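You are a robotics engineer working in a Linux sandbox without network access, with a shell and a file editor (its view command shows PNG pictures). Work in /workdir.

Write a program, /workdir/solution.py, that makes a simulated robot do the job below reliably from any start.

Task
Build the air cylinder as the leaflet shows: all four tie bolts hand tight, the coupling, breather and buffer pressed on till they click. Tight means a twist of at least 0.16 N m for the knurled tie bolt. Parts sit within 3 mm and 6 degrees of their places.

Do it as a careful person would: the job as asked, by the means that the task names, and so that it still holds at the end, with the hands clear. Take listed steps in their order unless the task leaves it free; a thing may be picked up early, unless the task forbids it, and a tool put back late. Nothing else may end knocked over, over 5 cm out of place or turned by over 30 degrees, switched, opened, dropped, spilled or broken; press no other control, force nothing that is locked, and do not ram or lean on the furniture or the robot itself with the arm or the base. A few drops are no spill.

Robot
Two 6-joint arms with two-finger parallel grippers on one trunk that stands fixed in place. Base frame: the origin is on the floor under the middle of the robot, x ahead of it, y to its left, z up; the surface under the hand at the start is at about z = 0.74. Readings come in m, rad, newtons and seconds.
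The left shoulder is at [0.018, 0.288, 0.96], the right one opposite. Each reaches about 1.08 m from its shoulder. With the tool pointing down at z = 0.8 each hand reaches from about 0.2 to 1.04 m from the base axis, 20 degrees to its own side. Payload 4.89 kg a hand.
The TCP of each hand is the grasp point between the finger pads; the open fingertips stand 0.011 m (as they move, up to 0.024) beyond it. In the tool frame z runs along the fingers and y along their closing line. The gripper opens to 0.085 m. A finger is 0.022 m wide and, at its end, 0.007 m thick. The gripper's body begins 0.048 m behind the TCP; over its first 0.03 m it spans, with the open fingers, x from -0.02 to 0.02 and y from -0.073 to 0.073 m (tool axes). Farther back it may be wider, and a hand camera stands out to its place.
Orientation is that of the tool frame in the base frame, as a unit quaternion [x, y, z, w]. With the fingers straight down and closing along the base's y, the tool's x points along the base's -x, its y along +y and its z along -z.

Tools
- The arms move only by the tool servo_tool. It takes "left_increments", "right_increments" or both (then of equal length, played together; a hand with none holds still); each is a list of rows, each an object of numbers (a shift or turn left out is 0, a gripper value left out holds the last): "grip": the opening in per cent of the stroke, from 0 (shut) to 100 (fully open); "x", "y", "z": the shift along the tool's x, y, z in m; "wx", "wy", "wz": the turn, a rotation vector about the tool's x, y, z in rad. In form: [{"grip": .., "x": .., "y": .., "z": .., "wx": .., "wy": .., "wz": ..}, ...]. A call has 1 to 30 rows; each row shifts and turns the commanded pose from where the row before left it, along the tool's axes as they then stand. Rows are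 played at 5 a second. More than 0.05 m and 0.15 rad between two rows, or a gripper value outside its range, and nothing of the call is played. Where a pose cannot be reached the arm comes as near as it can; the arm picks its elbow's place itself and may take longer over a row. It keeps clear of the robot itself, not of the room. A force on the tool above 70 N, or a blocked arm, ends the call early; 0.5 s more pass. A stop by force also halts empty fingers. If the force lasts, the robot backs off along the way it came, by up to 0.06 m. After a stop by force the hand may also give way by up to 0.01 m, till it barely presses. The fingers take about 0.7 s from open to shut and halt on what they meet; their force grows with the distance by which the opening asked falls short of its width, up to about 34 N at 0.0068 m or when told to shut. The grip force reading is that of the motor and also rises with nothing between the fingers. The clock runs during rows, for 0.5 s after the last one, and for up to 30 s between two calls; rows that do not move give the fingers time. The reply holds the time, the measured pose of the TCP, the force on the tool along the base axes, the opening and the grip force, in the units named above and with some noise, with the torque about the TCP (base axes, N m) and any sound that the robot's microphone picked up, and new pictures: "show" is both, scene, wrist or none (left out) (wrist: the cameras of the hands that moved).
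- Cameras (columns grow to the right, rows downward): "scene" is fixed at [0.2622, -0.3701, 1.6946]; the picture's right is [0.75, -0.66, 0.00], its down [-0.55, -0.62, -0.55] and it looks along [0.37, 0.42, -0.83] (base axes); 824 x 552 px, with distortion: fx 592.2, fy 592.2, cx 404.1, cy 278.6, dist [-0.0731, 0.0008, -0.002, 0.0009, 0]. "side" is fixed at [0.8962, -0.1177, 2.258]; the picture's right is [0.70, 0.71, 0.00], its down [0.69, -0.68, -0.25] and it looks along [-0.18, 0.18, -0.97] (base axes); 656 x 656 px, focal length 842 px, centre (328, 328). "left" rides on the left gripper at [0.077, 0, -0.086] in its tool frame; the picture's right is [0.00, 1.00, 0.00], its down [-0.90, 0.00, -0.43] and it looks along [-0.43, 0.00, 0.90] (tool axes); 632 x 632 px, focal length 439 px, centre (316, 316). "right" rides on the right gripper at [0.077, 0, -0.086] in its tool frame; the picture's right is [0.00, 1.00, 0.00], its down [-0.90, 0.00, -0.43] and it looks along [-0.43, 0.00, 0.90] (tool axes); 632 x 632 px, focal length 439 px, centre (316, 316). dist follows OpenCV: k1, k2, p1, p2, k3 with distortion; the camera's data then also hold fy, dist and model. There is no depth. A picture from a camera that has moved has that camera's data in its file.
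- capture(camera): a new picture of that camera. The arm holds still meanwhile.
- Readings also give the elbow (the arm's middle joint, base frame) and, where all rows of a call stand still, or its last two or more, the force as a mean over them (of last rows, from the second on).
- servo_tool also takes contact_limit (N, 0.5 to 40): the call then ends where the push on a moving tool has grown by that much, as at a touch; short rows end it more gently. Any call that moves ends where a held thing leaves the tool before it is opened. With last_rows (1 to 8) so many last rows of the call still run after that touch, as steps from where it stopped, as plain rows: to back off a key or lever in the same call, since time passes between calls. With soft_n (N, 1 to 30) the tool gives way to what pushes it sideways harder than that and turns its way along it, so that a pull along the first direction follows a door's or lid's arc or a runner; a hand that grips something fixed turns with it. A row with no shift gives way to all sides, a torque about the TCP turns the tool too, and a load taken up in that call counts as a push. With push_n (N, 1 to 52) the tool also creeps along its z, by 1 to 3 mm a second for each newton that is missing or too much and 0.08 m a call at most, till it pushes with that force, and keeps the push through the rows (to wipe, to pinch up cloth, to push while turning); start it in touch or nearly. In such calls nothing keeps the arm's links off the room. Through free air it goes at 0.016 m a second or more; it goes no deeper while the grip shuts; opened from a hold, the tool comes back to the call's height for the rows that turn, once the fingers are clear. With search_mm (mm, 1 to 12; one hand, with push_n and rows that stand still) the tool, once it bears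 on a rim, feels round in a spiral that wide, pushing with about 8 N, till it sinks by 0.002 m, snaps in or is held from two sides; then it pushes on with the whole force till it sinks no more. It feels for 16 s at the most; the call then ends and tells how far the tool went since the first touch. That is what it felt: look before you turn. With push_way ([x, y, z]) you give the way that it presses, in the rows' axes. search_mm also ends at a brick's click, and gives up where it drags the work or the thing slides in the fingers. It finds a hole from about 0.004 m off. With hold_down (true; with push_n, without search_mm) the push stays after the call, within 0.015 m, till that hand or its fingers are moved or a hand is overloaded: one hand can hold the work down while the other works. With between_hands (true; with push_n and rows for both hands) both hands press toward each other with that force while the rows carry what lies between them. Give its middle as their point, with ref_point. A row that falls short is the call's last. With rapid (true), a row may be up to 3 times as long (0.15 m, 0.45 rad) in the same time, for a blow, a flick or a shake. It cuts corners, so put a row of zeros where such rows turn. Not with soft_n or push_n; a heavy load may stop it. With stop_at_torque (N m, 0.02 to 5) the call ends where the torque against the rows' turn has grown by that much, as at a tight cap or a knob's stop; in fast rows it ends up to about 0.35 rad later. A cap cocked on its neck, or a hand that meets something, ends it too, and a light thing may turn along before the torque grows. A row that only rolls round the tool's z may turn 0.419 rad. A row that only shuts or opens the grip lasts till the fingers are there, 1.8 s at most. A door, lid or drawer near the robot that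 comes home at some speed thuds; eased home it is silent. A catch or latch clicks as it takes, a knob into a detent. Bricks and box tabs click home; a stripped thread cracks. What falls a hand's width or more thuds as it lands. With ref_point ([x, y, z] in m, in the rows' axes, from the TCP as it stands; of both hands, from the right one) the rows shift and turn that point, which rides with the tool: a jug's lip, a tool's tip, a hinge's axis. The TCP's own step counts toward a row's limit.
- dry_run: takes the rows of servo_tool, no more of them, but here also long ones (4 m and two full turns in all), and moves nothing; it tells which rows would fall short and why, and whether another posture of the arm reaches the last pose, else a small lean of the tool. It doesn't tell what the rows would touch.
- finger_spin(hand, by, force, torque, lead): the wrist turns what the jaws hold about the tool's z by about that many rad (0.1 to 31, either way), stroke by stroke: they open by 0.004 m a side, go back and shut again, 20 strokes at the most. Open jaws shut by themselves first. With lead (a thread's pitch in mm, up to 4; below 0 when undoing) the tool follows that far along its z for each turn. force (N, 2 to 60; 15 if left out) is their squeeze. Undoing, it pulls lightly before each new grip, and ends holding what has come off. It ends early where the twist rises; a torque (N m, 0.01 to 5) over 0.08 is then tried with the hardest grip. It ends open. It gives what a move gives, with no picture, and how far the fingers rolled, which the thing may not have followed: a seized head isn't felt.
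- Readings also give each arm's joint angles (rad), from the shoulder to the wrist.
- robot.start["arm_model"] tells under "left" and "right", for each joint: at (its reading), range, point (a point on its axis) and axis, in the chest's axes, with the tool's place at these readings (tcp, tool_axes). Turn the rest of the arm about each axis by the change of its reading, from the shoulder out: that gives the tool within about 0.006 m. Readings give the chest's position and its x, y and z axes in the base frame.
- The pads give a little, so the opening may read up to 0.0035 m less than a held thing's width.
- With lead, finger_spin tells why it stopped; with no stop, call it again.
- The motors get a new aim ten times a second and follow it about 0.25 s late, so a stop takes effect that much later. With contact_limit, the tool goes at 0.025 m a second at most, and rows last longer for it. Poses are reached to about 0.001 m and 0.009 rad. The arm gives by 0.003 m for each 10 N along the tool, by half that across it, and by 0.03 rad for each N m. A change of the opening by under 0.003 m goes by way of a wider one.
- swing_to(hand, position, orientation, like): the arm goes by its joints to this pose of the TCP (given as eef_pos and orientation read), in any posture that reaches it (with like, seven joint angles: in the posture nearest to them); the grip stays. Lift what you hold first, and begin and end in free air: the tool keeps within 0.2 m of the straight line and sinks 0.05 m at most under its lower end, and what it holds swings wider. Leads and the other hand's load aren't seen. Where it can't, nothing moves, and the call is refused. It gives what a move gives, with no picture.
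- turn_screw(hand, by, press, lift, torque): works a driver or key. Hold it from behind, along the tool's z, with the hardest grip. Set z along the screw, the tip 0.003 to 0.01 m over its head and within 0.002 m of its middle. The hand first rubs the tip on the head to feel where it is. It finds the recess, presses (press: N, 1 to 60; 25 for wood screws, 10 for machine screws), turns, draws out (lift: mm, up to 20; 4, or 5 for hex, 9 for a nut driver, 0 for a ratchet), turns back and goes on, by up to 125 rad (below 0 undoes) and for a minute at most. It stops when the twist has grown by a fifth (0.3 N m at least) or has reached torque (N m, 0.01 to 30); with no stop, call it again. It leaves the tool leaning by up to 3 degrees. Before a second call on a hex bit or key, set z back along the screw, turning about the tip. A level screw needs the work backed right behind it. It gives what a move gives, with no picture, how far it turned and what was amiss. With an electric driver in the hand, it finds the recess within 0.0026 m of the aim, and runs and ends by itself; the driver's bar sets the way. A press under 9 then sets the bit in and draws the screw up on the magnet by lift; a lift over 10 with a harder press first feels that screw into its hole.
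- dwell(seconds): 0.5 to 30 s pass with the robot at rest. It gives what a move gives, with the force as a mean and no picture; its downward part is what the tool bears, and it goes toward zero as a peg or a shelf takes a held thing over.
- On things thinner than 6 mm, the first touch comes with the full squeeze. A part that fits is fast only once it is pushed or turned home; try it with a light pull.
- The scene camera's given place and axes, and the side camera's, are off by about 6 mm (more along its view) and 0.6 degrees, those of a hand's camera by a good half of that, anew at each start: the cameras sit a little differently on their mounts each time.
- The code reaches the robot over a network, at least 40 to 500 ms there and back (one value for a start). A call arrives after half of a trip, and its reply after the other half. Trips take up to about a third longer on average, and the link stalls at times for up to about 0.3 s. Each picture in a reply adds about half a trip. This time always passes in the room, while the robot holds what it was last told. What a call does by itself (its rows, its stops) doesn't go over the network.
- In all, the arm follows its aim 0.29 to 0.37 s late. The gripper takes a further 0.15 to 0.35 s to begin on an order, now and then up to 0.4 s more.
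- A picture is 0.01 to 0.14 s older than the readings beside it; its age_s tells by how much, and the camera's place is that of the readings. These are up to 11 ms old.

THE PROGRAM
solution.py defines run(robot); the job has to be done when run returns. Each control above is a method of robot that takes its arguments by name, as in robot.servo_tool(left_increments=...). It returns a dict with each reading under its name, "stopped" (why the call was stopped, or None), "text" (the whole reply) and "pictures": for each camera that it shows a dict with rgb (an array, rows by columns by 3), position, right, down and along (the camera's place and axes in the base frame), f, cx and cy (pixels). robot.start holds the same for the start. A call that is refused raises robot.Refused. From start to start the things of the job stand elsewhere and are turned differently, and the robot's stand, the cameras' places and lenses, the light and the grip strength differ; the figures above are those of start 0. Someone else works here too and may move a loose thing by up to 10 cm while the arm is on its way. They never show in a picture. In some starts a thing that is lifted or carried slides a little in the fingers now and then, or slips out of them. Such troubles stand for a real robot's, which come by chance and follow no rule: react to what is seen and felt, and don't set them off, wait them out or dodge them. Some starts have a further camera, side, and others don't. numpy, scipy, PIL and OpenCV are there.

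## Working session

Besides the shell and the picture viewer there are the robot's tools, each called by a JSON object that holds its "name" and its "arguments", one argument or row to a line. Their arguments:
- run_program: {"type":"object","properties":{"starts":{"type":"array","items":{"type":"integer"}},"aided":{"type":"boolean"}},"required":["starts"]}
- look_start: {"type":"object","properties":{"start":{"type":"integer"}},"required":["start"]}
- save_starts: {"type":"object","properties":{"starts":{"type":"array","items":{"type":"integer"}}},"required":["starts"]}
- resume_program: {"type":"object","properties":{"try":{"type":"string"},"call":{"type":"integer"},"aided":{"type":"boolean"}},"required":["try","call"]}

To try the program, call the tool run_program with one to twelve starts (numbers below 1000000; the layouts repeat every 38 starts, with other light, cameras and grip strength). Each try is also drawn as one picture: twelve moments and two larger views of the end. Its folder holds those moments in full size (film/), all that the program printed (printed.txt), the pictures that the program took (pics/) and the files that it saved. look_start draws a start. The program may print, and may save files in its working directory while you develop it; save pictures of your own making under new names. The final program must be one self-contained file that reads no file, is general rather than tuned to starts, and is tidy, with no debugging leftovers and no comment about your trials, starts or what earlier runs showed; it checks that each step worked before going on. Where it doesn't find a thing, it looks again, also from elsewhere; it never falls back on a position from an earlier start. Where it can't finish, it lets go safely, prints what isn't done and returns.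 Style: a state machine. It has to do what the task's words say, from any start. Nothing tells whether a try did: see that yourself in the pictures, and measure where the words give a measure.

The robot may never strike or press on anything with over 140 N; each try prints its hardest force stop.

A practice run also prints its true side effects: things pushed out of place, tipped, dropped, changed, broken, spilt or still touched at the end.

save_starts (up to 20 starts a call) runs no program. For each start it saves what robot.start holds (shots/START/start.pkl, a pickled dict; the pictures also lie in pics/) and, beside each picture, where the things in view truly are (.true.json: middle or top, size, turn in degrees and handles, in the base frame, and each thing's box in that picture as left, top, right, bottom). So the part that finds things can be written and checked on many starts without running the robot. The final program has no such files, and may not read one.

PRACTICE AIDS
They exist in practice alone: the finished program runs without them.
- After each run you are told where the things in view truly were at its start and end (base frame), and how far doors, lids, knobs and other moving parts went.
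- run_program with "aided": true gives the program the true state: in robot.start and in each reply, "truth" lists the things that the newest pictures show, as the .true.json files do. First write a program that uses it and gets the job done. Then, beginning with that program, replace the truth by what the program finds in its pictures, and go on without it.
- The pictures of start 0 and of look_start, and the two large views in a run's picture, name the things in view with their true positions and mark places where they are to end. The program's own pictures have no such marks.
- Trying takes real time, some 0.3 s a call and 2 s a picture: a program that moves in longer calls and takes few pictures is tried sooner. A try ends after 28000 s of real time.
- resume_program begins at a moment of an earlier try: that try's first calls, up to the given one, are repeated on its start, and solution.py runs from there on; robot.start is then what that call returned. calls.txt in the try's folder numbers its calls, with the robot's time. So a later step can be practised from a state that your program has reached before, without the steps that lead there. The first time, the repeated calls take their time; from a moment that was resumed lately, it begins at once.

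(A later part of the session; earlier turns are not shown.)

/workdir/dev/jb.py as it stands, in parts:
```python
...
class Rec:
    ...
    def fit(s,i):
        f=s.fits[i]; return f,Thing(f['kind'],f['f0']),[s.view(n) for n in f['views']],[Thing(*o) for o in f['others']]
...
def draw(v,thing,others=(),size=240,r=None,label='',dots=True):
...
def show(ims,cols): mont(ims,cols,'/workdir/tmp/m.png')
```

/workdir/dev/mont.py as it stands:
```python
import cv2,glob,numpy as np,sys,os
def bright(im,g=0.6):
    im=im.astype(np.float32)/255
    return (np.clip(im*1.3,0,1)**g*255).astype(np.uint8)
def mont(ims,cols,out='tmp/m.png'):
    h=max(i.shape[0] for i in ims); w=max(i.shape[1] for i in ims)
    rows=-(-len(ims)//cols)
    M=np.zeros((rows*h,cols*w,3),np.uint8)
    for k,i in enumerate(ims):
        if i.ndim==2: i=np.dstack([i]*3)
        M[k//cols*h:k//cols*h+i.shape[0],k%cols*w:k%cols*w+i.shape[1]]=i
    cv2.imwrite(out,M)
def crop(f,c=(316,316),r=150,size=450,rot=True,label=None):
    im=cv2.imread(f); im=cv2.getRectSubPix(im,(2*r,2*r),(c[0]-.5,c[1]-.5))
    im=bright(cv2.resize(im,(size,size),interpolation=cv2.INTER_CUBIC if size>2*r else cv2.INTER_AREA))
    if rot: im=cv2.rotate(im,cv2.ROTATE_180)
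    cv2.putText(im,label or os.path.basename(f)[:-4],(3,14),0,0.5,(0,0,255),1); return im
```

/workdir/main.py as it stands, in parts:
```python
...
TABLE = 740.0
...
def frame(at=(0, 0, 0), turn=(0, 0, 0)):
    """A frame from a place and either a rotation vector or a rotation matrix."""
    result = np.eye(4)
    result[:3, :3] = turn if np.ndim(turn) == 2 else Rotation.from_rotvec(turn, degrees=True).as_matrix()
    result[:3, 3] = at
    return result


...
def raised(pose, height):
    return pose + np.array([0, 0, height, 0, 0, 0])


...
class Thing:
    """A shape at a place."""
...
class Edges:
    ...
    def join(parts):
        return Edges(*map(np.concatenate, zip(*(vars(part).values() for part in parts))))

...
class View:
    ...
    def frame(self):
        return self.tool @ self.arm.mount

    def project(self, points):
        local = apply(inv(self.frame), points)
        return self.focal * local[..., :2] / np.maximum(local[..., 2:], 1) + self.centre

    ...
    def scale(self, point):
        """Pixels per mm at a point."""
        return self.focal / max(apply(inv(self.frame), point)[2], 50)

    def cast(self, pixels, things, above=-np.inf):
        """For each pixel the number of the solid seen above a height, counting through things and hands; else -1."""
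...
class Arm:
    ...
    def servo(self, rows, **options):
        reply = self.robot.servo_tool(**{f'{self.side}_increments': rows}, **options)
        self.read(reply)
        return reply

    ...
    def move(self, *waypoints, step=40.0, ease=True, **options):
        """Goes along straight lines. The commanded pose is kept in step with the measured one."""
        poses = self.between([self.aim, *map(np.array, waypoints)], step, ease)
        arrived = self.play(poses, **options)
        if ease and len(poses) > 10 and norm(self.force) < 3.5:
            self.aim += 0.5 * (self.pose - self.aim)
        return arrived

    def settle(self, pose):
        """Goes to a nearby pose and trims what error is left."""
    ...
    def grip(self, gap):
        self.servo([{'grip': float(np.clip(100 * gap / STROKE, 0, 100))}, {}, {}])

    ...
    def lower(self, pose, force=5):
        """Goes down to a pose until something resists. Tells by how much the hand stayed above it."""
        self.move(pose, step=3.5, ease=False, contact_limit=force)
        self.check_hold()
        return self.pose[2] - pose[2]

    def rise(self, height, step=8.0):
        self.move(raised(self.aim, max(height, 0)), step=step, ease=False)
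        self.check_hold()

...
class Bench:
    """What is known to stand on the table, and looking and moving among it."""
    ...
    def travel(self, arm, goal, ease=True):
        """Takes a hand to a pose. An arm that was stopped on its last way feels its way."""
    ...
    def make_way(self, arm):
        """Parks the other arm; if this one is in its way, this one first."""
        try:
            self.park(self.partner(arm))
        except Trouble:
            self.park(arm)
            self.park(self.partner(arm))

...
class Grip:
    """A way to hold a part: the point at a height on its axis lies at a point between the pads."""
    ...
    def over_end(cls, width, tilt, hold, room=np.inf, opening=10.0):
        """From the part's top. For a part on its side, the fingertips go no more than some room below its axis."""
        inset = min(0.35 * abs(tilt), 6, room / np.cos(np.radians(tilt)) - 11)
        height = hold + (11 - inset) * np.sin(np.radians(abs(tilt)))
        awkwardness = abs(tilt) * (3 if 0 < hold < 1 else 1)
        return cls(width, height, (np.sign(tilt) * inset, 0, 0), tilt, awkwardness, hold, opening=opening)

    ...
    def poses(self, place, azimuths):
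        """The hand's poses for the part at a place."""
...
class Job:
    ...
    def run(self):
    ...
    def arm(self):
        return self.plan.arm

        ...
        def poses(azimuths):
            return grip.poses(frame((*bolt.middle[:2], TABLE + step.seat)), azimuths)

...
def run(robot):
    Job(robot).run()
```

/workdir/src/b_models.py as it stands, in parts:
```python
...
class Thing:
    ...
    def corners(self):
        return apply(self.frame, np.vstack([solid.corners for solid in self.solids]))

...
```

{"name": "run_program", "arguments": {
  "starts": [11,14,15,22,23,25,26,39,41,47,48,57],
  "aided": false
}}

```text
start 11: the program ran to its end; ended at 2069 s after 881 calls; force stops 0; side effects: none; picture: runs/027_start11/film.png
truly, at the start (base frame, m): cushion ring middle [0.745, -0.231, 0.766], turned -79.0 degrees; cylinder barrel middle [0.797, 0.383, 0.782], turned 134.0 degrees; piston middle [0.811, 0.264, 0.798], turned 14.0 degrees; stop tube middle [0.762, 0.201, 0.751], turned 82.0 degrees; return spring middle [0.769, 0.498, 0.767], turned 113.0 degrees; cylinder head middle [0.967, 0.224, 0.755], turned -139.0 degrees; rod bush middle [0.683, -0.406, 0.748], turned 101.0 degrees; knurled tie bolt middle [0.902, -0.19, 0.81], turned -79.0 degrees; knurled tie bolt middle [0.913, -0.239, 0.81], turned -79.0 degrees; knurled tie bolt middle [0.922, -0.29, 0.81], turned -79.0 degrees; knurled tie bolt middle [0.931, -0.337, 0.81], turned -79.0 degrees; inlet coupling middle [0.668, -0.02, 0.758], turned 138.0 degrees; breather middle [0.645, 0.163, 0.755], turned 162.0 degrees; rod buffer middle [0.663, 0.044, 0.748], turned 36.0 degrees; cylinder base middle [0.8, 0.05, 0.758], turned -90.0 degrees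; fittings board middle [0.74, -0.207, 0.754], turned -79.0 degrees
truly, at the end (base frame, m): cushion ring middle [0.805, 0.049, 0.774], turned -80.0 degrees; cylinder barrel middle [0.804, 0.05, 0.808], turned 115.0 degrees; piston middle [0.804, 0.05, 0.835], turned 4.0 degrees; stop tube middle [0.804, 0.05, 0.802], turned 81.0 degrees; cylinder head middle [0.804, 0.05, 0.86], turned -90.0 degrees; rod bush middle [0.804, 0.05, 0.871], turned 123.0 degrees; knurled tie bolt middle [0.835, 0.08, 0.825], turned 178.0 degrees; knurled tie bolt middle [0.775, 0.02, 0.825], turned -139.0 degrees; knurled tie bolt middle [0.835, 0.02, 0.825], turned 180.0 degrees; knurled tie bolt middle [0.775, 0.08, 0.825], turned -142.0 degrees; inlet coupling middle [0.751, 0.05, 0.773], turned 131.0 degrees; breather middle [0.773, 0.05, 0.868], turned 9.0 degrees; rod buffer middle [0.804, 0.05, 0.892], turned 46.0 degrees
Setback: the breather is not under the hand
The air cylinder is built.

start 14: the program ran to its end; ended at 1914 s after 948 calls; force stops 0; side effects: none; picture: runs/027_start14/film.png
truly, at the start (base frame, m): cushion ring middle [0.769, -0.454, 0.766], turned -77.0 degrees; cylinder barrel middle [0.845, 0.064, 0.782], turned 85.0 degrees; piston middle [0.796, 0.132, 0.798], turned -13.0 degrees; stop tube middle [0.717, 0.13, 0.751], turned -144.0 degrees; return spring middle [0.931, 0.254, 0.767], turned -65.0 degrees; cylinder head middle [0.809, 0.313, 0.755], turned -4.0 degrees; rod bush middle [0.713, -0.217, 0.748], turned 122.0 degrees; knurled tie bolt middle [0.891, -0.275, 0.81], turned -95.0 degrees; knurled tie bolt middle [0.889, -0.325, 0.81], turned -95.0 degrees; knurled tie bolt middle [0.884, -0.377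, 0.81], turned -95.0 degrees; knurled tie bolt middle [0.88, -0.425, 0.81], turned -95.0 degrees; inlet coupling middle [0.693, 0.012, 0.758], turned 12.0 degrees; breather middle [0.926, -0.487, 0.755], turned -11.0 degrees; rod buffer middle [0.654, -0.291, 0.748], turned -163.0 degrees; cylinder base middle [0.8, -0.1, 0.758], turned -90.0 degrees
truly, at the end (base frame, m): cushion ring middle [0.805, -0.1, 0.774], turned -58.0 degrees; cylinder barrel middle [0.805, -0.1, 0.808], turned 86.0 degrees; piston middle [0.805, -0.099, 0.835], turned -13.0 degrees; stop tube middle [0.805, -0.099, 0.802], turned 152.0 degrees; return spring middle [0.805, -0.1, 0.818], turned -68.0 degrees; cylinder head middle [0.805, -0.1, 0.86], turned -90.0 degrees; rod bush middle [0.805, -0.099, 0.871], turned 121.0 degrees; knurled tie bolt middle [0.835, -0.07, 0.825], turned 179.0 degrees; knurled tie bolt middle [0.775, -0.13, 0.825], turned -131.0 degrees; knurled tie bolt middle [0.835, -0.13, 0.825], turned 167.0 degrees; knurled tie bolt middle [0.775, -0.07, 0.825], turned -140.0 degrees; inlet coupling middle [0.751, -0.1, 0.773], turned 22.0 degrees; breather middle [0.774, -0.099, 0.868], turned 125.0 degrees; rod buffer middle [0.805, -0.099, 0.892], turned -152.0 degrees
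Setback: the spring slipped out of the fingers
The air cylinder is built.

start 15: the program ran to its end; ended at 1781 s after 815 calls; force stops 0; side effects: none; picture: runs/027_start15/film.png
truly, at the start (base frame, m): cushion ring middle [0.672, -0.366, 0.766], turned -81.0 degrees; cylinder barrel middle [0.639, 0.002, 0.782], turned -178.0 degrees; piston middle [0.971, 0.162, 0.798], turned 1.0 degrees; stop tube middle [0.872, 0.164, 0.751], turned 105.0 degrees; return spring middle [0.85, 0.271, 0.767], turned 81.0 degrees; cylinder head middle [0.779, 0.128, 0.755], turned -70.0 degrees; rod bush middle [0.687, -0.499, 0.748], turned 59.0 degrees; knurled tie bolt middle [0.82, -0.267, 0.81], turned -97.0 degrees; knurled tie bolt middle [0.815, -0.317, 0.81], turned -97.0 degrees; knurled tie bolt middle [0.809, -0.369, 0.81], turned -97.0 degrees; knurled tie bolt middle [0.803, -0.417, 0.81], turned -97.0 degrees; inlet coupling middle [0.821, -0.514, 0.758], turned -5.0 degrees; breather middle [0.953, -0.287, 0.755], turned -111.0 degrees; rod buffer middle [0.729, -0.178, 0.748], turned -179.0 degrees; fittings board middle [0.668, -0.341, 0.754], turned -81.0 degrees; bolt stand middle [0.811, -0.343, 0.765], turned -97.0 degrees
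truly, at the end (base frame, m): cushion ring middle [0.804, -0.051, 0.774], turned -71.0 degrees; cylinder barrel middle [0.805, -0.05, 0.808], turned -159.0 degrees; piston middle [0.805, -0.05, 0.835], turned 1.0 degrees; stop tube middle [0.805, -0.05, 0.802], turned 124.0 degrees; return spring middle [0.804, -0.051, 0.818], turned 72.0 degrees; cylinder head middle [0.804, -0.05, 0.86], turned -90.0 degrees; rod bush middle [0.805, -0.05, 0.871], turned 138.0 degrees; knurled tie bolt middle [0.835, -0.02, 0.825], turned 176.0 degrees; knurled tie bolt middle [0.775, -0.08, 0.825], turned -138.0 degrees; knurled tie bolt middle [0.835, -0.08, 0.825], turned 159.0 degrees; knurled tie bolt middle [0.775, -0.02, 0.825], turned -147.0 degrees; inlet coupling middle [0.751, -0.05, 0.773], turned 22.0 degrees; breather middle [0.773, -0.05, 0.868], turned -27.0 degrees; rod buffer middle [0.805, -0.05, 0.892], turned -170.0 degrees; fittings board middle [0.668, -0.341, 0.754], turned -81.0 degrees
The air cylinder is built.

start 22: the program ran to its end; ended at 2116 s after 953 calls; force stops 0; side effects: none; picture: runs/027_start22/film.png
truly, at the start (base frame, m): cushion ring middle [0.728, -0.326, 0.766], turned -82.0 degrees; cylinder barrel middle [0.924, -0.095, 0.782], turned -32.0 degrees; piston middle [0.688, 0.505, 0.798], turned 32.0 degrees; stop tube middle [0.714, 0.11, 0.751], turned -16.0 degrees; return spring middle [0.975, 0.275, 0.767], turned 72.0 degrees; cylinder head middle [0.769, 0.221, 0.755], turned -43.0 degrees; rod bush middle [0.627, -0.295, 0.748], turned -97.0 degrees; knurled tie bolt middle [0.831, -0.212, 0.81], turned -87.0 degrees; knurled tie bolt middle [0.834, -0.262, 0.81], turned -87.0 degrees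; knurled tie bolt middle [0.837, -0.315, 0.81], turned -87.0 degrees; knurled tie bolt middle [0.839, -0.362, 0.81], turned -87.0 degrees; inlet coupling middle [0.943, -0.412, 0.758], turned -70.0 degrees; breather middle [0.925, -0.171, 0.755], turned 88.0 degrees; rod buffer middle [0.795, -0.144, 0.748], turned 19.0 degrees; fittings board middle [0.725, -0.301, 0.754], turned -82.0 degrees; cylinder base middle [0.8, 0.0, 0.758], turned -90.0 degrees
truly, at the end (base frame, m): cushion ring middle [0.804, 0.0, 0.774], turned -71.0 degrees; cylinder barrel middle [0.805, 0.0, 0.808], turned -32.0 degrees; piston middle [0.805, -0.001, 0.835], turned 3.0 degrees; stop tube middle [0.805, -0.001, 0.802], turned -14.0 degrees; return spring middle [0.804, -0.001, 0.818], turned 57.0 degrees; cylinder head middle [0.805, 0.0, 0.86], turned -90.0 degrees; rod bush middle [0.805, -0.001, 0.871], turned -90.0 degrees; knurled tie bolt middle [0.835, 0.03, 0.825], turned -172.0 degrees; knurled tie bolt middle [0.775, -0.03, 0.825], turned -138.0 degrees; knurled tie bolt middle [0.835, -0.03, 0.825], turned 159.0 degrees; knurled tie bolt middle [0.775, 0.03, 0.825], turned -133.0 degrees; inlet coupling middle [0.751, 0.0, 0.773], turned -50.0 degrees; breather middle [0.774, 0.0, 0.868], turned 73.0 degrees; rod buffer middle [0.805, -0.001, 0.892], turned -50.0 degrees
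Setback: the breather is not under the hand
Setback: the breather is not between the fingers
The air cylinder is built.

start 23: the program ran to its end; ended at 2240 s after 920 calls; force stops 0; side effects: none; picture: runs/027_start23/film.png
truly, at the start (base frame, m): cushion ring middle [0.723, -0.27, 0.766], turned -90.0 degrees; cylinder barrel middle [0.73, 0.229, 0.782], turned 26.0 degrees; piston middle [0.924, 0.158, 0.798], turned -8.0 degrees; stop tube middle [0.627, 0.385, 0.751], turned 13.0 degrees; return spring middle [0.663, 0.331, 0.767], turned 82.0 degrees; cylinder head middle [0.813, 0.482, 0.755], turned -24.0 degrees; rod bush middle [0.609, -0.115, 0.748], turned -68.0 degrees; knurled tie bolt middle [0.847, -0.101, 0.81], turned -105.0 degrees; knurled tie bolt middle [0.836, -0.15, 0.81], turned -105.0 degrees; knurled tie bolt middle [0.822, -0.2, 0.81], turned -105.0 degrees; knurled tie bolt middle [0.81, -0.246, 0.81], turned -105.0 degrees; inlet coupling middle [0.912, 0.018, 0.758], turned 69.0 degrees; breather middle [0.621, 0.008, 0.755], turned -155.0 degrees; rod buffer middle [0.688, 0.11, 0.748], turned -2.0 degrees; fittings board middle [0.723, -0.245, 0.754], turned -90.0 degrees; bolt stand middle [0.829, -0.175, 0.765], turned -105.0 degrees
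truly, at the end (base frame, m): cushion ring middle [0.805, 0.05, 0.774], turned -80.0 degrees; cylinder barrel middle [0.805, 0.05, 0.808], turned 25.0 degrees; piston middle [0.806, 0.05, 0.835], turned -8.0 degrees; stop tube middle [0.806, 0.05, 0.802], turned 28.0 degrees; return spring middle [0.807, 0.05, 0.818], turned 75.0 degrees; cylinder head middle [0.805, 0.05, 0.86], turned -89.0 degrees; rod bush middle [0.806, 0.05, 0.871], turned -79.0 degrees; knurled tie bolt middle [0.836, 0.081, 0.825], turned -180.0 degrees; knurled tie bolt middle [0.776, 0.02, 0.825], turned -137.0 degrees; knurled tie bolt middle [0.836, 0.021, 0.825], turned 173.0 degrees; knurled tie bolt middle [0.776, 0.08, 0.825], turned -163.0 degrees; inlet coupling middle [0.752, 0.05, 0.773], turned 80.0 degrees; breather middle [0.774, 0.05, 0.868], turned -101.0 degrees; rod buffer middle [0.806, 0.05, 0.892], turned 8.0 degrees
Setback: the bush is not under the hand
Setback: the breather does not go in
The air cylinder is built.

start 25: the program ran to its end; ended at 2290 s after 962 calls; force stops 0; side effects: none; picture: runs/027_start25/film.png
truly, at the start (base frame, m): cushion ring middle [0.746, -0.284, 0.766], turned -83.0 degrees; cylinder barrel middle [0.666, 0.395, 0.782], turned 19.0 degrees; piston middle [0.67, 0.05, 0.798], turned -64.0 degrees; stop tube middle [0.921, 0.344, 0.751], turned -175.0 degrees; return spring middle [0.8, 0.482, 0.767], turned 152.0 degrees; cylinder head middle [0.767, 0.379, 0.755], turned 71.0 degrees; rod bush middle [0.747, -0.07, 0.748], turned -138.0 degrees; knurled tie bolt middle [0.923, -0.168, 0.81], turned -116.0 degrees; knurled tie bolt middle [0.902, -0.213, 0.81], turned -116.0 degrees; knurled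 tie bolt middle [0.879, -0.26, 0.81], turned -116.0 degrees; knurled tie bolt middle [0.858, -0.303, 0.81], turned -116.0 degrees; inlet coupling middle [0.802, -0.064, 0.758], turned 45.0 degrees; breather middle [0.645, -0.249, 0.755], turned 116.0 degrees; rod buffer middle [0.91, 0.076, 0.748], turned -110.0 degrees; cylinder base middle [0.8, 0.05, 0.758], turned -90.0 degrees; fittings board middle [0.743, -0.259, 0.754], turned -83.0 degrees
truly, at the end (base frame, m): cushion ring middle [0.805, 0.049, 0.774], turned -73.0 degrees; cylinder barrel middle [0.805, 0.05, 0.808], turned -1.0 degrees; piston middle [0.805, 0.05, 0.835], turned -54.0 degrees; stop tube middle [0.805, 0.05, 0.802], turned 168.0 degrees; return spring middle [0.806, 0.05, 0.818], turned 133.0 degrees; cylinder head middle [0.805, 0.05, 0.86], turned -90.0 degrees; rod bush middle [0.805, 0.05, 0.871], turned -135.0 degrees; knurled tie bolt middle [0.835, 0.079, 0.825], turned -170.0 degrees; knurled tie bolt middle [0.775, 0.02, 0.825], turned -132.0 degrees; knurled tie bolt middle [0.835, 0.019, 0.825], turned 172.0 degrees; knurled tie bolt middle [0.775, 0.08, 0.825], turned -173.0 degrees; inlet coupling middle [0.751, 0.05, 0.773], turned 34.0 degrees; breather middle [0.774, 0.05, 0.868], turned 18.0 degrees; rod buffer middle [0.805, 0.05, 0.892], turned -30.0 degrees
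Setback: the barrel is not under the hand
The air cylinder is built.

start 26: the program ran to its end; ended at 1709 s after 870 calls; force stops 0; side effects: none; picture: runs/027_start26/film.png
truly, at the start (base frame, m): cushion ring middle [0.691, -0.274, 0.766], turned -83.0 degrees; cylinder barrel middle [0.651, 0.048, 0.782], turned -100.0 degrees; piston middle [0.837, 0.181, 0.798], turned -92.0 degrees; stop tube middle [0.755, 0.38, 0.751], turned 77.0 degrees; return spring middle [0.67, 0.442, 0.767], turned -87.0 degrees; cylinder head middle [0.906, 0.413, 0.755], turned -171.0 degrees; rod bush middle [0.852, -0.134, 0.748], turned 19.0 degrees; knurled tie bolt middle [0.935, -0.229, 0.81], turned -107.0 degrees; knurled tie bolt middle [0.922, -0.277, 0.81], turned -107.0 degrees; knurled tie bolt middle [0.907, -0.327, 0.81], turned -107.0 degrees; knurled tie bolt middle [0.893, -0.373, 0.81], turned -107.0 degrees; inlet coupling middle [0.734, 0.123, 0.758], turned 37.0 degrees; breather middle [0.695, -0.01, 0.755], turned -115.0 degrees; rod buffer middle [0.64, 0.2, 0.748], turned -73.0 degrees; fittings board middle [0.688, -0.249, 0.754], turned -83.0 degrees; cylinder base middle [0.8, 0.0, 0.758], turned -90.0 degrees
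truly, at the end (base frame, m): cushion ring middle [0.805, 0.0, 0.775], turned -73.0 degrees; cylinder barrel middle [0.806, 0.0, 0.808], turned -91.0 degrees; piston middle [0.806, 0.001, 0.835], turned -92.0 degrees; stop tube middle [0.806, 0.0, 0.802], turned 79.0 degrees; return spring middle [0.804, 0.0, 0.818], turned -105.0 degrees; cylinder head middle [0.805, 0.0, 0.86], turned -90.0 degrees; rod bush middle [0.806, 0.0, 0.871], turned 22.0 degrees; knurled tie bolt middle [0.836, 0.03, 0.825], turned 175.0 degrees; knurled tie bolt middle [0.775, -0.03, 0.825], turned -134.0 degrees; knurled tie bolt middle [0.835, -0.03, 0.825], turned 162.0 degrees; knurled tie bolt middle [0.776, 0.03, 0.825], turned -153.0 degrees; inlet coupling middle [0.752, 0.0, 0.773], turned 39.0 degrees; breather middle [0.774, 0.0, 0.868], turned 165.0 degrees; rod buffer middle [0.806, 0.0, 0.892], turned -73.0 degrees; fittings board middle [0.688, -0.249, 0.754], turned -83.0 degrees
The air cylinder is built.

start 39: the program ran to its end; ended at 2214 s after 982 calls; force stops 0; side effects: none; picture: runs/027_start39/film.png
truly, at the start (base frame, m): cushion ring middle [0.769, -0.275, 0.766], turned -93.0 degrees; cylinder barrel middle [0.703, 0.402, 0.782], turned -153.0 degrees; piston middle [0.788, 0.334, 0.798], turned 154.0 degrees; stop tube middle [0.768, 0.16, 0.751], turned -148.0 degrees; return spring middle [0.713, 0.176, 0.767], turned 149.0 degrees; cylinder head middle [0.932, 0.155, 0.755], turned -175.0 degrees; rod bush middle [0.98, -0.252, 0.748], turned 82.0 degrees; knurled tie bolt middle [0.863, -0.171, 0.81], turned -87.0 degrees; knurled tie bolt middle [0.867, -0.221, 0.81], turned -87.0 degrees; knurled tie bolt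 middle [0.869, -0.273, 0.81], turned -87.0 degrees; knurled tie bolt middle [0.871, -0.321, 0.81], turned -87.0 degrees; inlet coupling middle [0.707, -0.016, 0.758], turned 60.0 degrees; breather middle [0.682, -0.392, 0.755], turned -68.0 degrees; rod buffer middle [0.83, 0.178, 0.748], turned -174.0 degrees; fittings board middle [0.77, -0.25, 0.754], turned -93.0 degrees; cylinder base middle [0.85, 0.0, 0.758], turned -90.0 degrees
truly, at the end (base frame, m): cushion ring middle [0.855, 0.0, 0.774], turned -83.0 degrees; cylinder barrel middle [0.855, 0.0, 0.808], turned -175.0 degrees; piston middle [0.855, 0.0, 0.835], turned 145.0 degrees; stop tube middle [0.854, 0.0, 0.802], turned -160.0 degrees; return spring middle [0.852, 0.002, 0.818], turned 141.0 degrees; cylinder head middle [0.855, 0.0, 0.86], turned -91.0 degrees; rod bush middle [0.855, 0.0, 0.871], turned 44.0 degrees; knurled tie bolt middle [0.885, 0.03, 0.825], turned -146.0 degrees; knurled tie bolt middle [0.825, -0.03, 0.825], turned -165.0 degrees; knurled tie bolt middle [0.885, -0.03, 0.825], turned 173.0 degrees; knurled tie bolt middle [0.825, 0.03, 0.825], turned -147.0 degrees; inlet coupling middle [0.801, 0.001, 0.773], turned 52.0 degrees; breather middle [0.824, 0.0, 0.868], turned 27.0 degrees; rod buffer middle [0.855, 0.0, 0.892], turned -172.0 degrees
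Setback: the buffer is not under the hand
The air cylinder is built.

start 41: the program ran to its end; ended at 2039 s after 896 calls; force stops 0; side effects: none; picture: runs/027_start41/film.png
truly, at the start (base frame, m): cushion ring middle [0.741, -0.196, 0.766], turned -86.0 degrees; cylinder barrel middle [0.805, 0.41, 0.782], turned -136.0 degrees; piston middle [0.729, 0.245, 0.798], turned 138.0 degrees; stop tube middle [0.958, 0.232, 0.751], turned -96.0 degrees; return spring middle [0.813, 0.565, 0.767], turned 50.0 degrees; cylinder head middle [0.947, 0.454, 0.755], turned -153.0 degrees; rod bush middle [0.908, -0.036, 0.748], turned 45.0 degrees; knurled tie bolt middle [0.894, -0.123, 0.81], turned -101.0 degrees; knurled tie bolt middle [0.886, -0.173, 0.81], turned -101.0 degrees; knurled tie bolt middle [0.875, -0.224, 0.81], turned -101.0 degrees; knurled tie bolt middle [0.866, -0.271, 0.81], turned -101.0 degrees; inlet coupling middle [0.969, -0.218, 0.758], turned 131.0 degrees; breather middle [0.659, -0.167, 0.755], turned -121.0 degrees; rod buffer middle [0.819, 0.226, 0.748], turned -76.0 degrees; fittings board middle [0.739, -0.171, 0.754], turned -86.0 degrees
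truly, at the end (base frame, m): cushion ring middle [0.856, 0.1, 0.774], turned -67.0 degrees; cylinder barrel middle [0.857, 0.1, 0.808], turned -157.0 degrees; piston middle [0.857, 0.1, 0.835], turned 127.0 degrees; stop tube middle [0.857, 0.1, 0.802], turned -81.0 degrees; return spring middle [0.855, 0.1, 0.818], turned 23.0 degrees; cylinder head middle [0.857, 0.1, 0.86], turned -91.0 degrees; rod bush middle [0.857, 0.1, 0.871], turned 55.0 degrees; knurled tie bolt middle [0.888, 0.129, 0.825], turned 161.0 degrees; knurled tie bolt middle [0.826, 0.07, 0.825], turned -116.0 degrees; knurled tie bolt middle [0.886, 0.069, 0.825], turned 180.0 degrees; knurled tie bolt middle [0.828, 0.13, 0.825], turned -108.0 degrees; inlet coupling middle [0.803, 0.101, 0.773], turned 100.0 degrees; breather middle [0.826, 0.1, 0.868], turned -161.0 degrees; rod buffer middle [0.857, 0.1, 0.892], turned -85.0 degrees
The air cylinder is built.

start 47: the program ran to its end; ended at 1709 s after 612 calls; force stops 0; side effects: none; picture: runs/027_start47/film.png
truly, at the start (base frame, m): cushion ring middle [0.822, -0.406, 0.766], turned -94.0 degrees; cylinder barrel middle [0.913, 0.181, 0.782], turned -20.0 degrees; piston middle [0.821, 0.122, 0.798], turned 31.0 degrees; stop tube middle [0.741, 0.327, 0.751], turned -91.0 degrees; return spring middle [0.763, 0.28, 0.767], turned -139.0 degrees; cylinder head middle [1.1, 0.273, 0.755], turned 89.0 degrees; rod bush middle [0.785, -0.147, 0.748], turned 122.0 degrees; knurled tie bolt middle [0.925, -0.304, 0.81], turned -93.0 degrees; knurled tie bolt middle [0.924, -0.354, 0.81], turned -93.0 degrees; knurled tie bolt middle [0.922, -0.406, 0.81], turned -93.0 degrees; knurled tie bolt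 middle [0.92, -0.454, 0.81], turned -93.0 degrees; inlet coupling middle [0.731, 0.003, 0.758], turned 68.0 degrees; breather middle [0.736, -0.139, 0.755], turned -146.0 degrees; rod buffer middle [0.961, -0.22, 0.748], turned 99.0 degrees; fittings board middle [0.824, -0.381, 0.754], turned -94.0 degrees
truly, at the end (base frame, m): cushion ring middle [0.905, -0.05, 0.775], turned -73.0 degrees; cylinder barrel middle [0.905, -0.05, 0.808], turned -20.0 degrees; piston middle [0.906, -0.05, 0.835], turned 11.0 degrees; stop tube middle [0.906, -0.05, 0.802], turned -19.0 degrees; return spring middle [0.763, 0.28, 0.767], turned -139.0 degrees; cylinder head middle [1.1, 0.273, 0.755], turned 89.0 degrees; rod bush middle [0.785, -0.147, 0.748], turned 122.0 degrees; knurled tie bolt middle [0.925, -0.304, 0.81], turned -93.0 degrees; knurled tie bolt middle [0.924, -0.354, 0.81], turned -93.0 degrees; knurled tie bolt middle [0.922, -0.406, 0.81], turned -93.0 degrees; knurled tie bolt middle [0.92, -0.454, 0.81], turned -93.0 degrees; inlet coupling middle [0.851, -0.05, 0.773], turned 58.0 degrees; breather middle [0.736, -0.139, 0.755], turned -146.0 degrees; rod buffer middle [0.961, -0.22, 0.748], turned 99.0 degrees
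Setback: the tube is not in its place
Setback: the tube is not in sight
Setback: the tube is not in sight
Setback: the tube is not in sight
Setback: the tube is not in sight
Setback: the tube is not in sight
Setback: the tube is not in sight
Setback: the tube is not in sight
Setback: the tube is not in sight
Setback: the tube is not in sight
Setback: the tube is not in sight
Setback: the tube is not in sight
Setback: the tube is not in sight
Setback: the tube is not in sight
Setback: the tube is not in sight
Not done: fitting the tube, fitting the spring, fitting the head, fitting the bush, fitting the bolt, fitting the bolt, fitting the bolt, fitting the bolt, fitting the breather, fitting the buffer, tightening the tie bolts

start 48: the program ran to its end; ended at 2326 s after 1024 calls; force stops 0; side effects: none; picture: runs/027_start48/film.png
truly, at the start (base frame, m): cushion ring middle [0.741, -0.235, 0.766], turned -87.0 degrees; cylinder barrel middle [0.85, 0.568, 0.782], turned -18.0 degrees; piston middle [0.939, 0.234, 0.798], turned -56.0 degrees; stop tube middle [0.674, 0.226, 0.751], turned -85.0 degrees; return spring middle [0.803, 0.328, 0.767], turned 132.0 degrees; cylinder head middle [0.896, 0.335, 0.755], turned -121.0 degrees; rod bush middle [0.931, -0.056, 0.748], turned 125.0 degrees; knurled tie bolt middle [0.878, -0.157, 0.81], turned -100.0 degrees; knurled tie bolt middle [0.87, -0.207, 0.81], turned -100.0 degrees; knurled tie bolt middle [0.861, -0.258, 0.81], turned -100.0 degrees; knurled tie bolt middle [0.852, -0.305, 0.81], turned -100.0 degrees; inlet coupling middle [0.766, -0.04, 0.758], turned 44.0 degrees; breather middle [1.002, 0.02, 0.755], turned 9.0 degrees; rod buffer middle [0.703, 0.123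, 0.748], turned 125.0 degrees; fittings board middle [0.74, -0.21, 0.754], turned -87.0 degrees; bolt stand middle [0.865, -0.232, 0.765], turned -100.0 degrees
truly, at the end (base frame, m): cushion ring middle [0.854, 0.099, 0.774], turned -88.0 degrees; cylinder barrel middle [0.855, 0.099, 0.808], turned -48.0 degrees; piston middle [0.855, 0.099, 0.835], turned -69.0 degrees; stop tube middle [0.855, 0.099, 0.802], turned -108.0 degrees; return spring middle [0.855, 0.099, 0.818], turned 117.0 degrees; cylinder head middle [0.855, 0.099, 0.86], turned -90.0 degrees; rod bush middle [0.854, 0.099, 0.871], turned 135.0 degrees; knurled tie bolt middle [0.885, 0.129, 0.825], turned 57.0 degrees; knurled tie bolt middle [0.825, 0.069, 0.825], turned -109.0 degrees; knurled tie bolt middle [0.885, 0.069, 0.825], turned -139.0 degrees; knurled tie bolt middle [0.825, 0.129, 0.825], turned -104.0 degrees; inlet coupling middle [0.801, 0.1, 0.773], turned 31.0 degrees; breather middle [0.824, 0.099, 0.868], turned 48.0 degrees; rod buffer middle [0.855, 0.099, 0.892], turned 125.0 degrees
Setback: the bolt slipped out of the fingers
Setback: the bolt slipped out of the fingers
The air cylinder is built.

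start 57: the program ran to its end; ended at 1825 s after 844 calls; force stops 0; side effects: none; picture: runs/027_start57/film.png
truly, at the start (base frame, m): cushion ring middle [0.78, -0.444, 0.766], turned -94.0 degrees; cylinder barrel middle [0.739, -0.059, 0.782], turned 98.0 degrees; piston middle [0.702, 0.247, 0.798], turned 1.0 degrees; stop tube middle [0.796, 0.026, 0.751], turned 7.0 degrees; return spring middle [0.959, 0.017, 0.767], turned 45.0 degrees; cylinder head middle [0.907, 0.189, 0.755], turned -175.0 degrees; rod bush middle [0.707, -0.512, 0.748], turned 0.0 degrees; knurled tie bolt middle [0.897, -0.337, 0.81], turned -98.0 degrees; knurled tie bolt middle [0.891, -0.387, 0.81], turned -98.0 degrees; knurled tie bolt middle [0.883, -0.439, 0.81], turned -98.0 degrees; knurled tie bolt middle [0.877, -0.486, 0.81], turned -98.0 degrees; inlet coupling middle [0.742, -0.174, 0.758], turned -35.0 degrees; breather middle [0.923, -0.281, 0.755], turned 115.0 degrees; rod buffer middle [0.964, -0.097, 0.748], turned -118.0 degrees; fittings board middle [0.782, -0.419, 0.754], turned -94.0 degrees
truly, at the end (base frame, m): cushion ring middle [0.856, -0.101, 0.774], turned -71.0 degrees; cylinder barrel middle [0.856, -0.1, 0.808], turned 88.0 degrees; piston middle [0.856, -0.101, 0.835], turned -33.0 degrees; stop tube middle [0.856, -0.101, 0.802], turned -24.0 degrees; return spring middle [0.855, -0.101, 0.818], turned 46.0 degrees; cylinder head middle [0.856, -0.1, 0.86], turned -91.0 degrees; rod bush middle [0.856, -0.101, 0.871], turned 31.0 degrees; knurled tie bolt middle [0.886, -0.071, 0.825], turned -162.0 degrees; knurled tie bolt middle [0.826, -0.13, 0.825], turned -145.0 degrees; knurled tie bolt middle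 [0.886, -0.131, 0.825], turned 156.0 degrees; knurled tie bolt middle [0.826, -0.07, 0.825], turned -142.0 degrees; inlet coupling middle [0.802, -0.1, 0.773], turned -57.0 degrees; breather middle [0.825, -0.1, 0.868], turned 114.0 degrees; rod buffer middle [0.856, -0.101, 0.892], turned 172.0 degrees
The air cylinder is built.
```

```bash
cd /workdir; cp -r src tmp/src_027; W=140 ./lg 027_start47 | awk '/^INSERT piston/{p=1} /^SURVEY/{p=0} p' | head -40; echo; W=140 ./lg 027_start39 | awk '/^INSPECT spring/{p=1} /^INSPECT head/{p=0} p'; for s in 11 14 15 22 23 25 26 39 41 47 48 57; do echo -n "$s: "; ./lg 027_start$s | awk '/^VERIFY/{p=1;next} /^[A-Z]/{p=0} p&&/fit/&&!/base/{printf "%s %s, ", substr($2,1,4),$3}'; echo; done;  for s in 4 5 6 8 11 12 14 15 17 18 20 21; do echo -n "$s: "; ./lg 024_start$s | awk '/^VERIFY/{p=1;next} /^[A-Z]/{p=0} p&&/fit/&&!/base/{printf "%s %s, ", substr($2,1,4),$3}'; echo; done
```

```text
INSERT piston #149 t=381
 fit42 barrel 0.57 at [905.4 -49.6 765.6] d [-0 -0 0.] lean 0.2 
 fit43 piston 0.54 at [904.2 -49.6 868.4] d [-0.2 -0.1 0.2] lean 0.6 
 fit44 piston 0.54 at [904 -49.7 868.4] d [-0.4 -0.2 0.2] lean 0.2 
 #157 r cl5 [905.3 -49.9 892.3 19.9 10 0.1] F [-0.3 0.3 -1.3] T-0.02 gap 11.7
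RELEASE piston #157 t=399
VERIFY piston #159 t=403
 fit46 piston 0.77 at [905.5 -49.5 776.6] d [0.8 0.2 -0.4] lean 0.0 
INSPECT tube #162 t=407
APPROACH tube #165 t=418
 plan left 20 -50 0 
GRASP tube #167 t=426
 fit49 tube 0.61 at [740.7 327 740 ] d [-0.4 -0.1 0 ] lean 0.0 
 #170 l cl5 [740.4 329.2 777.7 -49.7 20.1 -0.1] F [-0.5 0 0.1] T0.00 gap 34.1
 fit50 tube 0.49 at [740.6 326.8 740 ] d [-0 -0.2 0 ] lean 0.0 
 #177 l {} [738.7 329.2 776.8 -50 20.2 -0.3] F [-0.2 -0.2 -0 ] T-0.02 gap 18.8
CARRY tube #178 t=443
INSERT tube #180 t=452
 fit52 piston 0.79 at [905.5 -50.2 776.6] d [-0 -0.3 0 ] lean 0.0 
 fit53 tube 0.64 at [906.1 -50.4 910.8] d [0.7 -0.4 -0.6] lean 2.3 
 fit54 tube 0.63 at [905.9 -50.4 910.8] d [0.5 -0.4 -0.6] lean 1.7 
 #186 l cl5 [902.2 -50.6 878.9 0.2 18.5 0.4] F [0.1 -0.2 0.9] T-0.03 gap 18.8
RELEASE tube #186 t=469
VERIFY tube #188 t=473
 fit56 tube 0.00 at [904.8 -50 791 ] d [0 0 0.] lean 0.0 
EXAMINE tube #191 t=477
 fit58 tube 0.19 at [905 -49.9 791.5] d [0.2 0 0.5] lean 0.0 
 fit59 tube 0.16 at [904.2 -50.2 793.1] d [-0.6 -0.3 -0.9] lean 0.4 
!! TROUBLE Trouble('the tube is not in its place')
RECOVER tube #202 t=513

INSPECT spring #194 t=476
 cand spring 0.57 [713 176 740.] L0 ; 0.27 [792 85 764.] L90 ;
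 untangle 0.57>0.65 [713 176 794.] L179 
APPROACH spring #201 t=498
 plan left 5 -20 -20 
GRASP spring #203 t=512
 fit66 spring 0.58 at [713 175.1 740.2] d [-0.7 -0.6 0 ] lean 0.8 
 #206 l cl5 [713.6 175.6 808.7 -20 5.7 -0.2] F [-0.2 0.5 0.5] T0.00 gap 46.1
 fit67 spring 0.57 at [713.6 174.5 740.2] d [0.6 -0.5 0 ] lean 0.8 
 #212 l {} [713.2 175.1 810.4 -19.9 5.7 -0.2] F [-0.2 -0.1 0.5] T0.01 gap 29.3
CARRY spring #213 t=528
INSERT spring #214 t=535
 fit69 piston 0.73 at [854.4 1.1 776.7] d [0.1 0.2 0 ] lean 0.2 
 fit70 spring 0.39 at [857.1 1.5 909.8] d [1.9 -0.7 -2.1] lean 1.5 
 fit71 spring 0.37 at [856.1 1.8 911.9] d [0.9 -0.4 -0 ] lean 0.2 
 #219 l cl5 [853.9 1.3 877.3 -19.9 5.4 0 ] F [-0.3 -0.8 -0.5] T0.01 gap 29.3
RELEASE spring #219 t=551
VERIFY spring #221 t=555
 fit73 spring 0.35 at [854.9 0.4 788.6] d [-0.2 0.3 -2.4] lean 0.1 
11: coup 0.58, ring 0.76, barr 0.60, pist 0.76, tube 0.58, spri 0.60, head 0.72, bush 0.38, bolt 0.59, bolt 0.47, bolt 0.50, bolt 0.51, brea 0.33, buff 0.62, 
14: coup 0.52, ring 0.78, barr 0.62, pist 0.79, tube 0.56, spri 0.60, head 0.70, bush 0.46, bolt 0.60, bolt 0.54, bolt 0.55, bolt 0.53, brea 0.35, buff 0.66, 
15: coup 0.53, ring 0.76, barr 0.61, pist 0.81, tube 0.58, spri 0.71, head 0.68, bush 0.33, bolt 0.55, bolt 0.51, bolt 0.49, bolt 0.44, brea 0.32, buff 0.59, 
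22: coup 0.57, ring 0.80, barr 0.65, pist 0.80, tube 0.48, spri 0.66, head 0.69, bush 0.38, bolt 0.56, bolt 0.52, bolt 0.52, bolt 0.45, brea 0.33, buff 0.63, 
23: coup 0.48, ring 0.78, barr 0.60, pist 0.71, tube 0.45, spri 0.47, head 0.66, bush 0.33, bolt 0.52, bolt 0.38, bolt 0.46, bolt 0.41, brea 0.31, buff 0.60, 
25: coup 0.57, ring 0.79, barr 0.64, pist 0.82, tube 0.54, spri 0.61, head 0.72, bush 0.44, bolt 0.59, bolt 0.54, bolt 0.52, bolt 0.51, brea 0.37, buff 0.59, 
26: coup 0.56, ring 0.78, barr 0.61, pist 0.79, tube 0.45, spri 0.53, head 0.68, bush 0.34, bolt 0.56, bolt 0.47, bolt 0.51, bolt 0.45, brea 0.32, buff 0.58, 
39: coup 0.51, ring 0.70, barr 0.56, pist 0.79, tube 0.43, spri 0.35, head 0.67, bush 0.26, bolt 0.46, bolt 0.43, bolt 0.43, bolt 0.45, brea 0.27, buff 0.51, 
41: coup 0.53, ring 0.79, barr 0.60, pist 0.73, tube 0.58, spri 0.60, head 0.70, bush 0.38, bolt 0.61, bolt 0.54, bolt 0.59, bolt 0.49, brea 0.36, buff 0.63, 
47: coup 0.53, ring 0.72, barr 0.61, pist 0.77, tube 0.00, 
48: coup 0.57, ring 0.78, barr 0.65, pist 0.84, tube 0.54, spri 0.60, head 0.72, bush 0.40, bolt 0.57, bolt 0.52, bolt 0.58, bolt 0.51, brea 0.41, buff 0.65, 
57: coup 0.46, ring 0.73, barr 0.58, pist 0.75, tube 0.45, spri 0.58, head 0.67, bush 0.33, bolt 0.50, bolt 0.43, bolt 0.43, bolt 0.36, brea 0.28, buff 0.55, 
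4: coup 0.56, ring 0.75, barr 0.63, pist 0.82, tube 0.53, spri 0.54, head 0.69, bush 0.39, bolt 0.61, bolt 0.46, bolt 0.53, bolt 0.45, brea 0.33, buff 0.59, 
5: coup 0.53, ring 0.75, barr 0.57, pist 0.74, tube 0.49, spri 0.56, head 0.65, bush 0.32, bolt 0.53, bolt 0.46, bolt 0.47, bolt 0.44, brea 0.27, buff 0.60, 
6: coup 0.51, ring 0.76, barr 0.61, pist 0.73, tube 0.43, spri 0.40, head 0.65, bush 0.36, bolt 0.52, bolt 0.44, bolt 0.45, bolt 0.45, brea 0.30, buff 0.58, 
8: coup 0.54, ring 0.75, barr 0.63, pist 0.76, tube 0.48, spri 0.49, head 0.67, bush 0.30, bolt 0.52, bolt 0.48, bolt 0.49, bolt 0.45, brea 0.32, buff 0.58, 
11: coup 0.59, ring 0.79, barr 0.61, pist 0.78, tube 0.50, spri 0.53, head 0.71, 
12: coup 0.55, ring 0.79, barr 0.63, pist 0.79, tube 0.55, spri 0.52, head 0.71, bush 0.43, bolt 0.57, bolt 0.52, bolt 0.49, bolt 0.50, brea 0.36, buff 0.67, 
14: coup 0.54, ring 0.79, barr 0.63, pist 0.79, tube 0.58, spri 0.66, head 0.70, bush 0.44, bolt 0.61, bolt 0.53, bolt 0.54, bolt 0.52, 
15: coup 0.52, ring 0.74, barr 0.63, pist 0.82, tube 0.54, spri 0.61, head 0.68, bush 0.33, bolt 0.56, bolt 0.50, bolt 0.50, bolt 0.45, brea 0.31, 
17: coup 0.55, ring 0.78, barr 0.65, pist 0.82, tube 0.56, spri 0.57, head 0.74, bush 0.40, bolt 0.55, bolt 0.48, bolt 0.52, bolt 0.50, brea 0.35, buff 0.63, 
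18: coup 0.51, ring 0.75, barr 0.60, pist 0.77, tube 0.47, spri 0.49, head 0.68, bush 0.33, bolt 0.58, bolt 0.48, bolt 0.47, bolt 0.45, brea 0.31, buff 0.59, 
20: coup 0.58, ring 0.77, barr 0.67, pist 0.87, tube 0.64, spri 0.48, head 0.74, bush 0.42, bolt 0.59, bolt 0.52, bolt 0.50, bolt 0.50, brea 0.36, buff 0.66, 
21: coup 0.56, ring 0.77, barr 0.66, pist 0.72, tube 0.49, spri 0.33, head 0.72, bush 0.33, bolt 0.57, bolt 0.47, bolt 0.60, bolt 0.42, brea 0.29, buff 0.64, 
```

```bash
cd /workdir/dev && cat > t_fit.py <<'E'
from jb import *
ims=[]
for a in sys.argv[1:]:
    run,*fs=a.split(':'); r=Rec(run)
    for i in fs:
        f,t,V,O=r.fit(int(i)); t.frame=f['f1']
        for v in V: ims.append(draw(v,t,O,size=260,r=max(45,np.ptp(t.corners[:,2])*0.8)*v.scale(t.middle),label=f'{run[9:]} f{i} v{v.n} {v.arm.side}'))
show(ims,4)
E
python t_fit.py 027_start47:56:58 027_start39:71:73 024_start21:62
```

```text
(no output)
```

View /workdir/tmp/m.png

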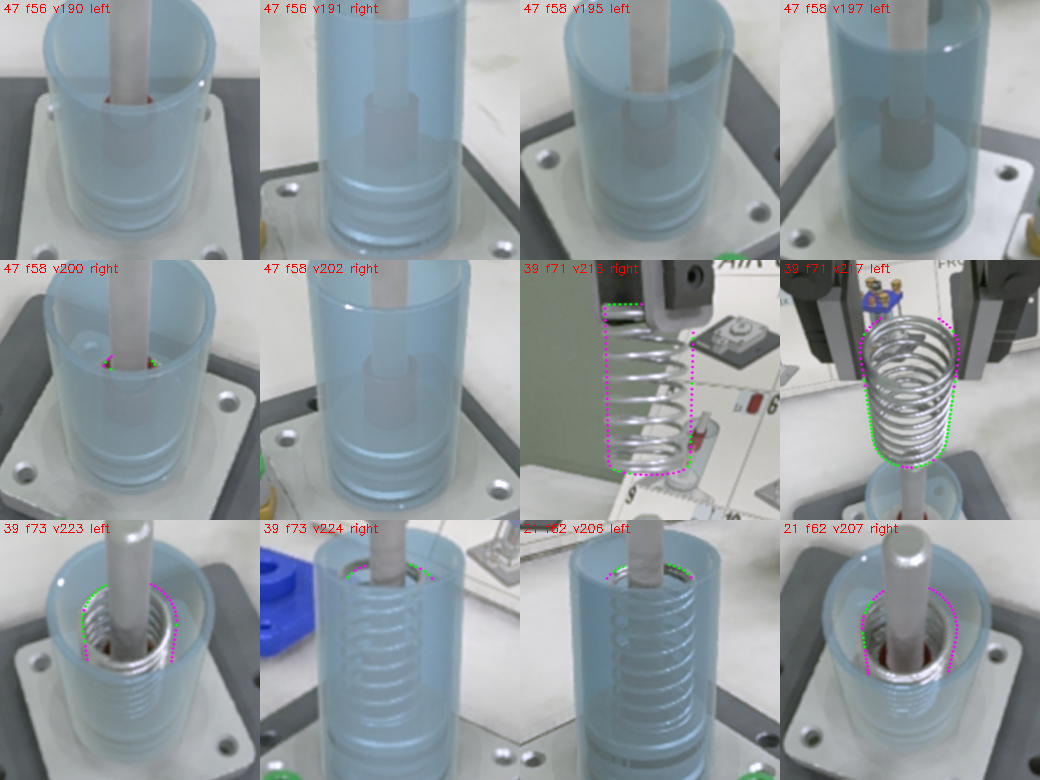

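```bash
cd /workdir && cat > tmp/exp_spring.py <<'E'


def run(robot):
    np.set_printoptions(suppress=True,precision=1)
    B=Bench(robot); W={}
    def upd(r):
        for t in r['truth']: W[t['name'].split()[-1]]=np.r_[np.array(t['centre'])*1000,t['tilt']]
    upd(robot.start)
    arm=B.arms[0]; arm.side_room=800; B.arms[1].side_room=800; B.make_way(arm)
    az=-20; out=[]
    def P(w,hold,xy,z): return Grip.over_end(w,0,hold).poses(frame((*xy[:2],TABLE+z)),az)
    for kind,w,hold,z in (('tube',18.6,10,45),('spring',30,45,15)):
        arm.grip(w+16); p=P(w,hold,W[kind],0); B.travel(arm,raised(p,140)); arm.move(raised(p,10),step=20); arm.settle(p); arm.grip(0); arm.rise(135,step=20)
        arm.move(P(w,hold,W['piston'],135)); arm.settle(P(w,hold,W['piston'],120)); arm.lower(P(w,hold,W['piston'],z),3); arm.grip(w+4); arm.rise(90 if kind=='tube' else 5,step=20)
    upd(arm.servo([{}],show='wrist'))
    V=[(45,[34]),(45,[28,32]),(45,[30.5]),(49,[34]),(49,[28,32]),(45,[55])]
    import json
    for i in range(30):
        hold,rel=V[i%6]
        arm.grip(42); arm.settle(P(30,hold,W['spring'],14)); arm.grip(34); arm.grip(0); gap=arm.gap
        arm.settle(P(30,hold,W['piston'],14+112.5-51-hold))
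        upd(arm.servo([{}],show='wrist')); c0=W['spring']-W['piston']
        for g in rel: arm.grip(g)
        upd(arm.servo([{}]*3,show='wrist')); c1=W['spring']-W['piston']
        out.append((i%6,gap,c0[3],c1[3],c1[2],*c0[:2],*(frame(turn=(0,0,-az))[:2,:2]@(c1-c0)[:2])))
        json.dump(np.array(out).tolist(),open('out.json','w'))
        if c1[3]>10: break
E
cat main.py tmp/exp_spring.py > solution.py; cat > dev/t_abs.py <<'E'
from jb import *
from multiprocessing import Pool
# score of each part at its seat: present (own verify views) and absent (views of its own insert / previous verify)
def one(run):
    r=Rec(run); out=[]; prev=None
    for i,f in enumerate(r.fits):
        if f['state']=='verify' and f['kind']!='base':
            _,t,V,O=r.fit(i)
            if prev and f['kind'] in ('tube','spring','bush','breather','buffer'):
                a=fit(Thing(t.kind,t.frame),prev,O,f['spread']); s=f"{t.kind[:4]} {f['score']:.2f}/{a:.2f}"
                if t.kind=='tube':
                    for VV in (V,prev):
                      for v in VV:
                        flat=v.project(t.corners); lines=np.linspace(flat.min(0),flat.max(0),22); px=np.dstack(np.meshgrid(*lines.T)).reshape(-1,2).round().astype(int).clip(0,630)
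                        m=(v.cast(px,[t,*[o for o in O if o.kind!='barrel']])==0)&(v.cast(px,[t,*O])!=0)
                        if m.any():
                            h=cv2.cvtColor(v.image[px[m,1],px[m,0]][None],cv2.COLOR_RGB2HSV)[0]; h=np.median(h,0); s+=f" ({h[0]:.0f} {h[1]:.2f} {h[2]:.2f})"
                out.append(s)
            prev=V
    return run[4:]+' '+' '.join(out)
for x in Pool(2).imap(one,sorted(os.path.basename(d) for d in glob.glob('/workdir/runs/027_*'))): print(x)
E
cd dev; python t_abs.py
```

```text
start11 tube 0.58/0.00 (207 0.20 0.57) (209 0.27 0.68) (199 0.23 0.60) (206 0.31 0.75) spri 0.60/0.02 bush 0.38/0.00 brea 0.33/0.00 buff 0.62/0.01
start14 tube 0.56/0.01 (203 0.22 0.48) (206 0.21 0.65) (200 0.24 0.58) (206 0.32 0.74) spri 0.60/0.03 bush 0.46/0.00 brea 0.35/0.00 buff 0.66/0.02
start15 tube 0.58/0.01 (207 0.20 0.62) (210 0.26 0.70) (201 0.26 0.58) (207 0.31 0.75) spri 0.71/0.02 bush 0.33/0.01 brea 0.32/0.00 buff 0.59/0.02
start22 tube 0.48/0.00 (203 0.21 0.59) (208 0.26 0.67) (198 0.23 0.61) (205 0.31 0.73) spri 0.66/0.07 bush 0.38/0.01 brea 0.33/0.00 buff 0.63/0.01
start23 tube 0.45/0.01 (206 0.21 0.59) (210 0.27 0.68) (201 0.23 0.61) (207 0.31 0.75) spri 0.47/0.01 bush 0.33/0.01 brea 0.31/0.00 buff 0.60/0.01
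start25 tube 0.54/0.00 (209 0.23 0.63) (210 0.26 0.70) (202 0.25 0.62) (206 0.31 0.75) spri 0.61/0.02 bush 0.44/0.01 brea 0.37/0.00 buff 0.59/0.03
start26 tube 0.45/0.00 (205 0.22 0.63) (210 0.26 0.71) (200 0.24 0.61) (206 0.31 0.74) spri 0.53/0.02 bush 0.34/0.01 brea 0.32/0.00 buff 0.58/0.02
start39 tube 0.43/0.00 (202 0.16 0.56) (210 0.27 0.69) (199 0.22 0.61) (206 0.32 0.75) spri 0.35/0.05 bush 0.26/0.00 brea 0.27/0.00 buff 0.51/0.01
start41 tube 0.58/0.00 (204 0.19 0.61) (209 0.26 0.68) (200 0.25 0.62) (205 0.32 0.72) spri 0.60/0.01 bush 0.38/0.01 brea 0.36/0.00 buff 0.63/0.02
start47 tube 0.00/0.01 (204 0.22 0.59) (208 0.25 0.70) (197 0.28 0.54) (200 0.24 0.63)
start48 tube 0.54/0.01 (206 0.21 0.57) (209 0.27 0.66) (198 0.22 0.59) (206 0.32 0.73) spri 0.60/0.03 bush 0.40/0.01 brea 0.41/0.00 buff 0.65/0.03
start57 tube 0.45/0.01 (198 0.19 0.44) (206 0.24 0.63) (201 0.30 0.57) (203 0.25 0.65) spri 0.58/0.01 bush 0.33/0.00 brea 0.28/0.00 buff 0.55/0.02
```

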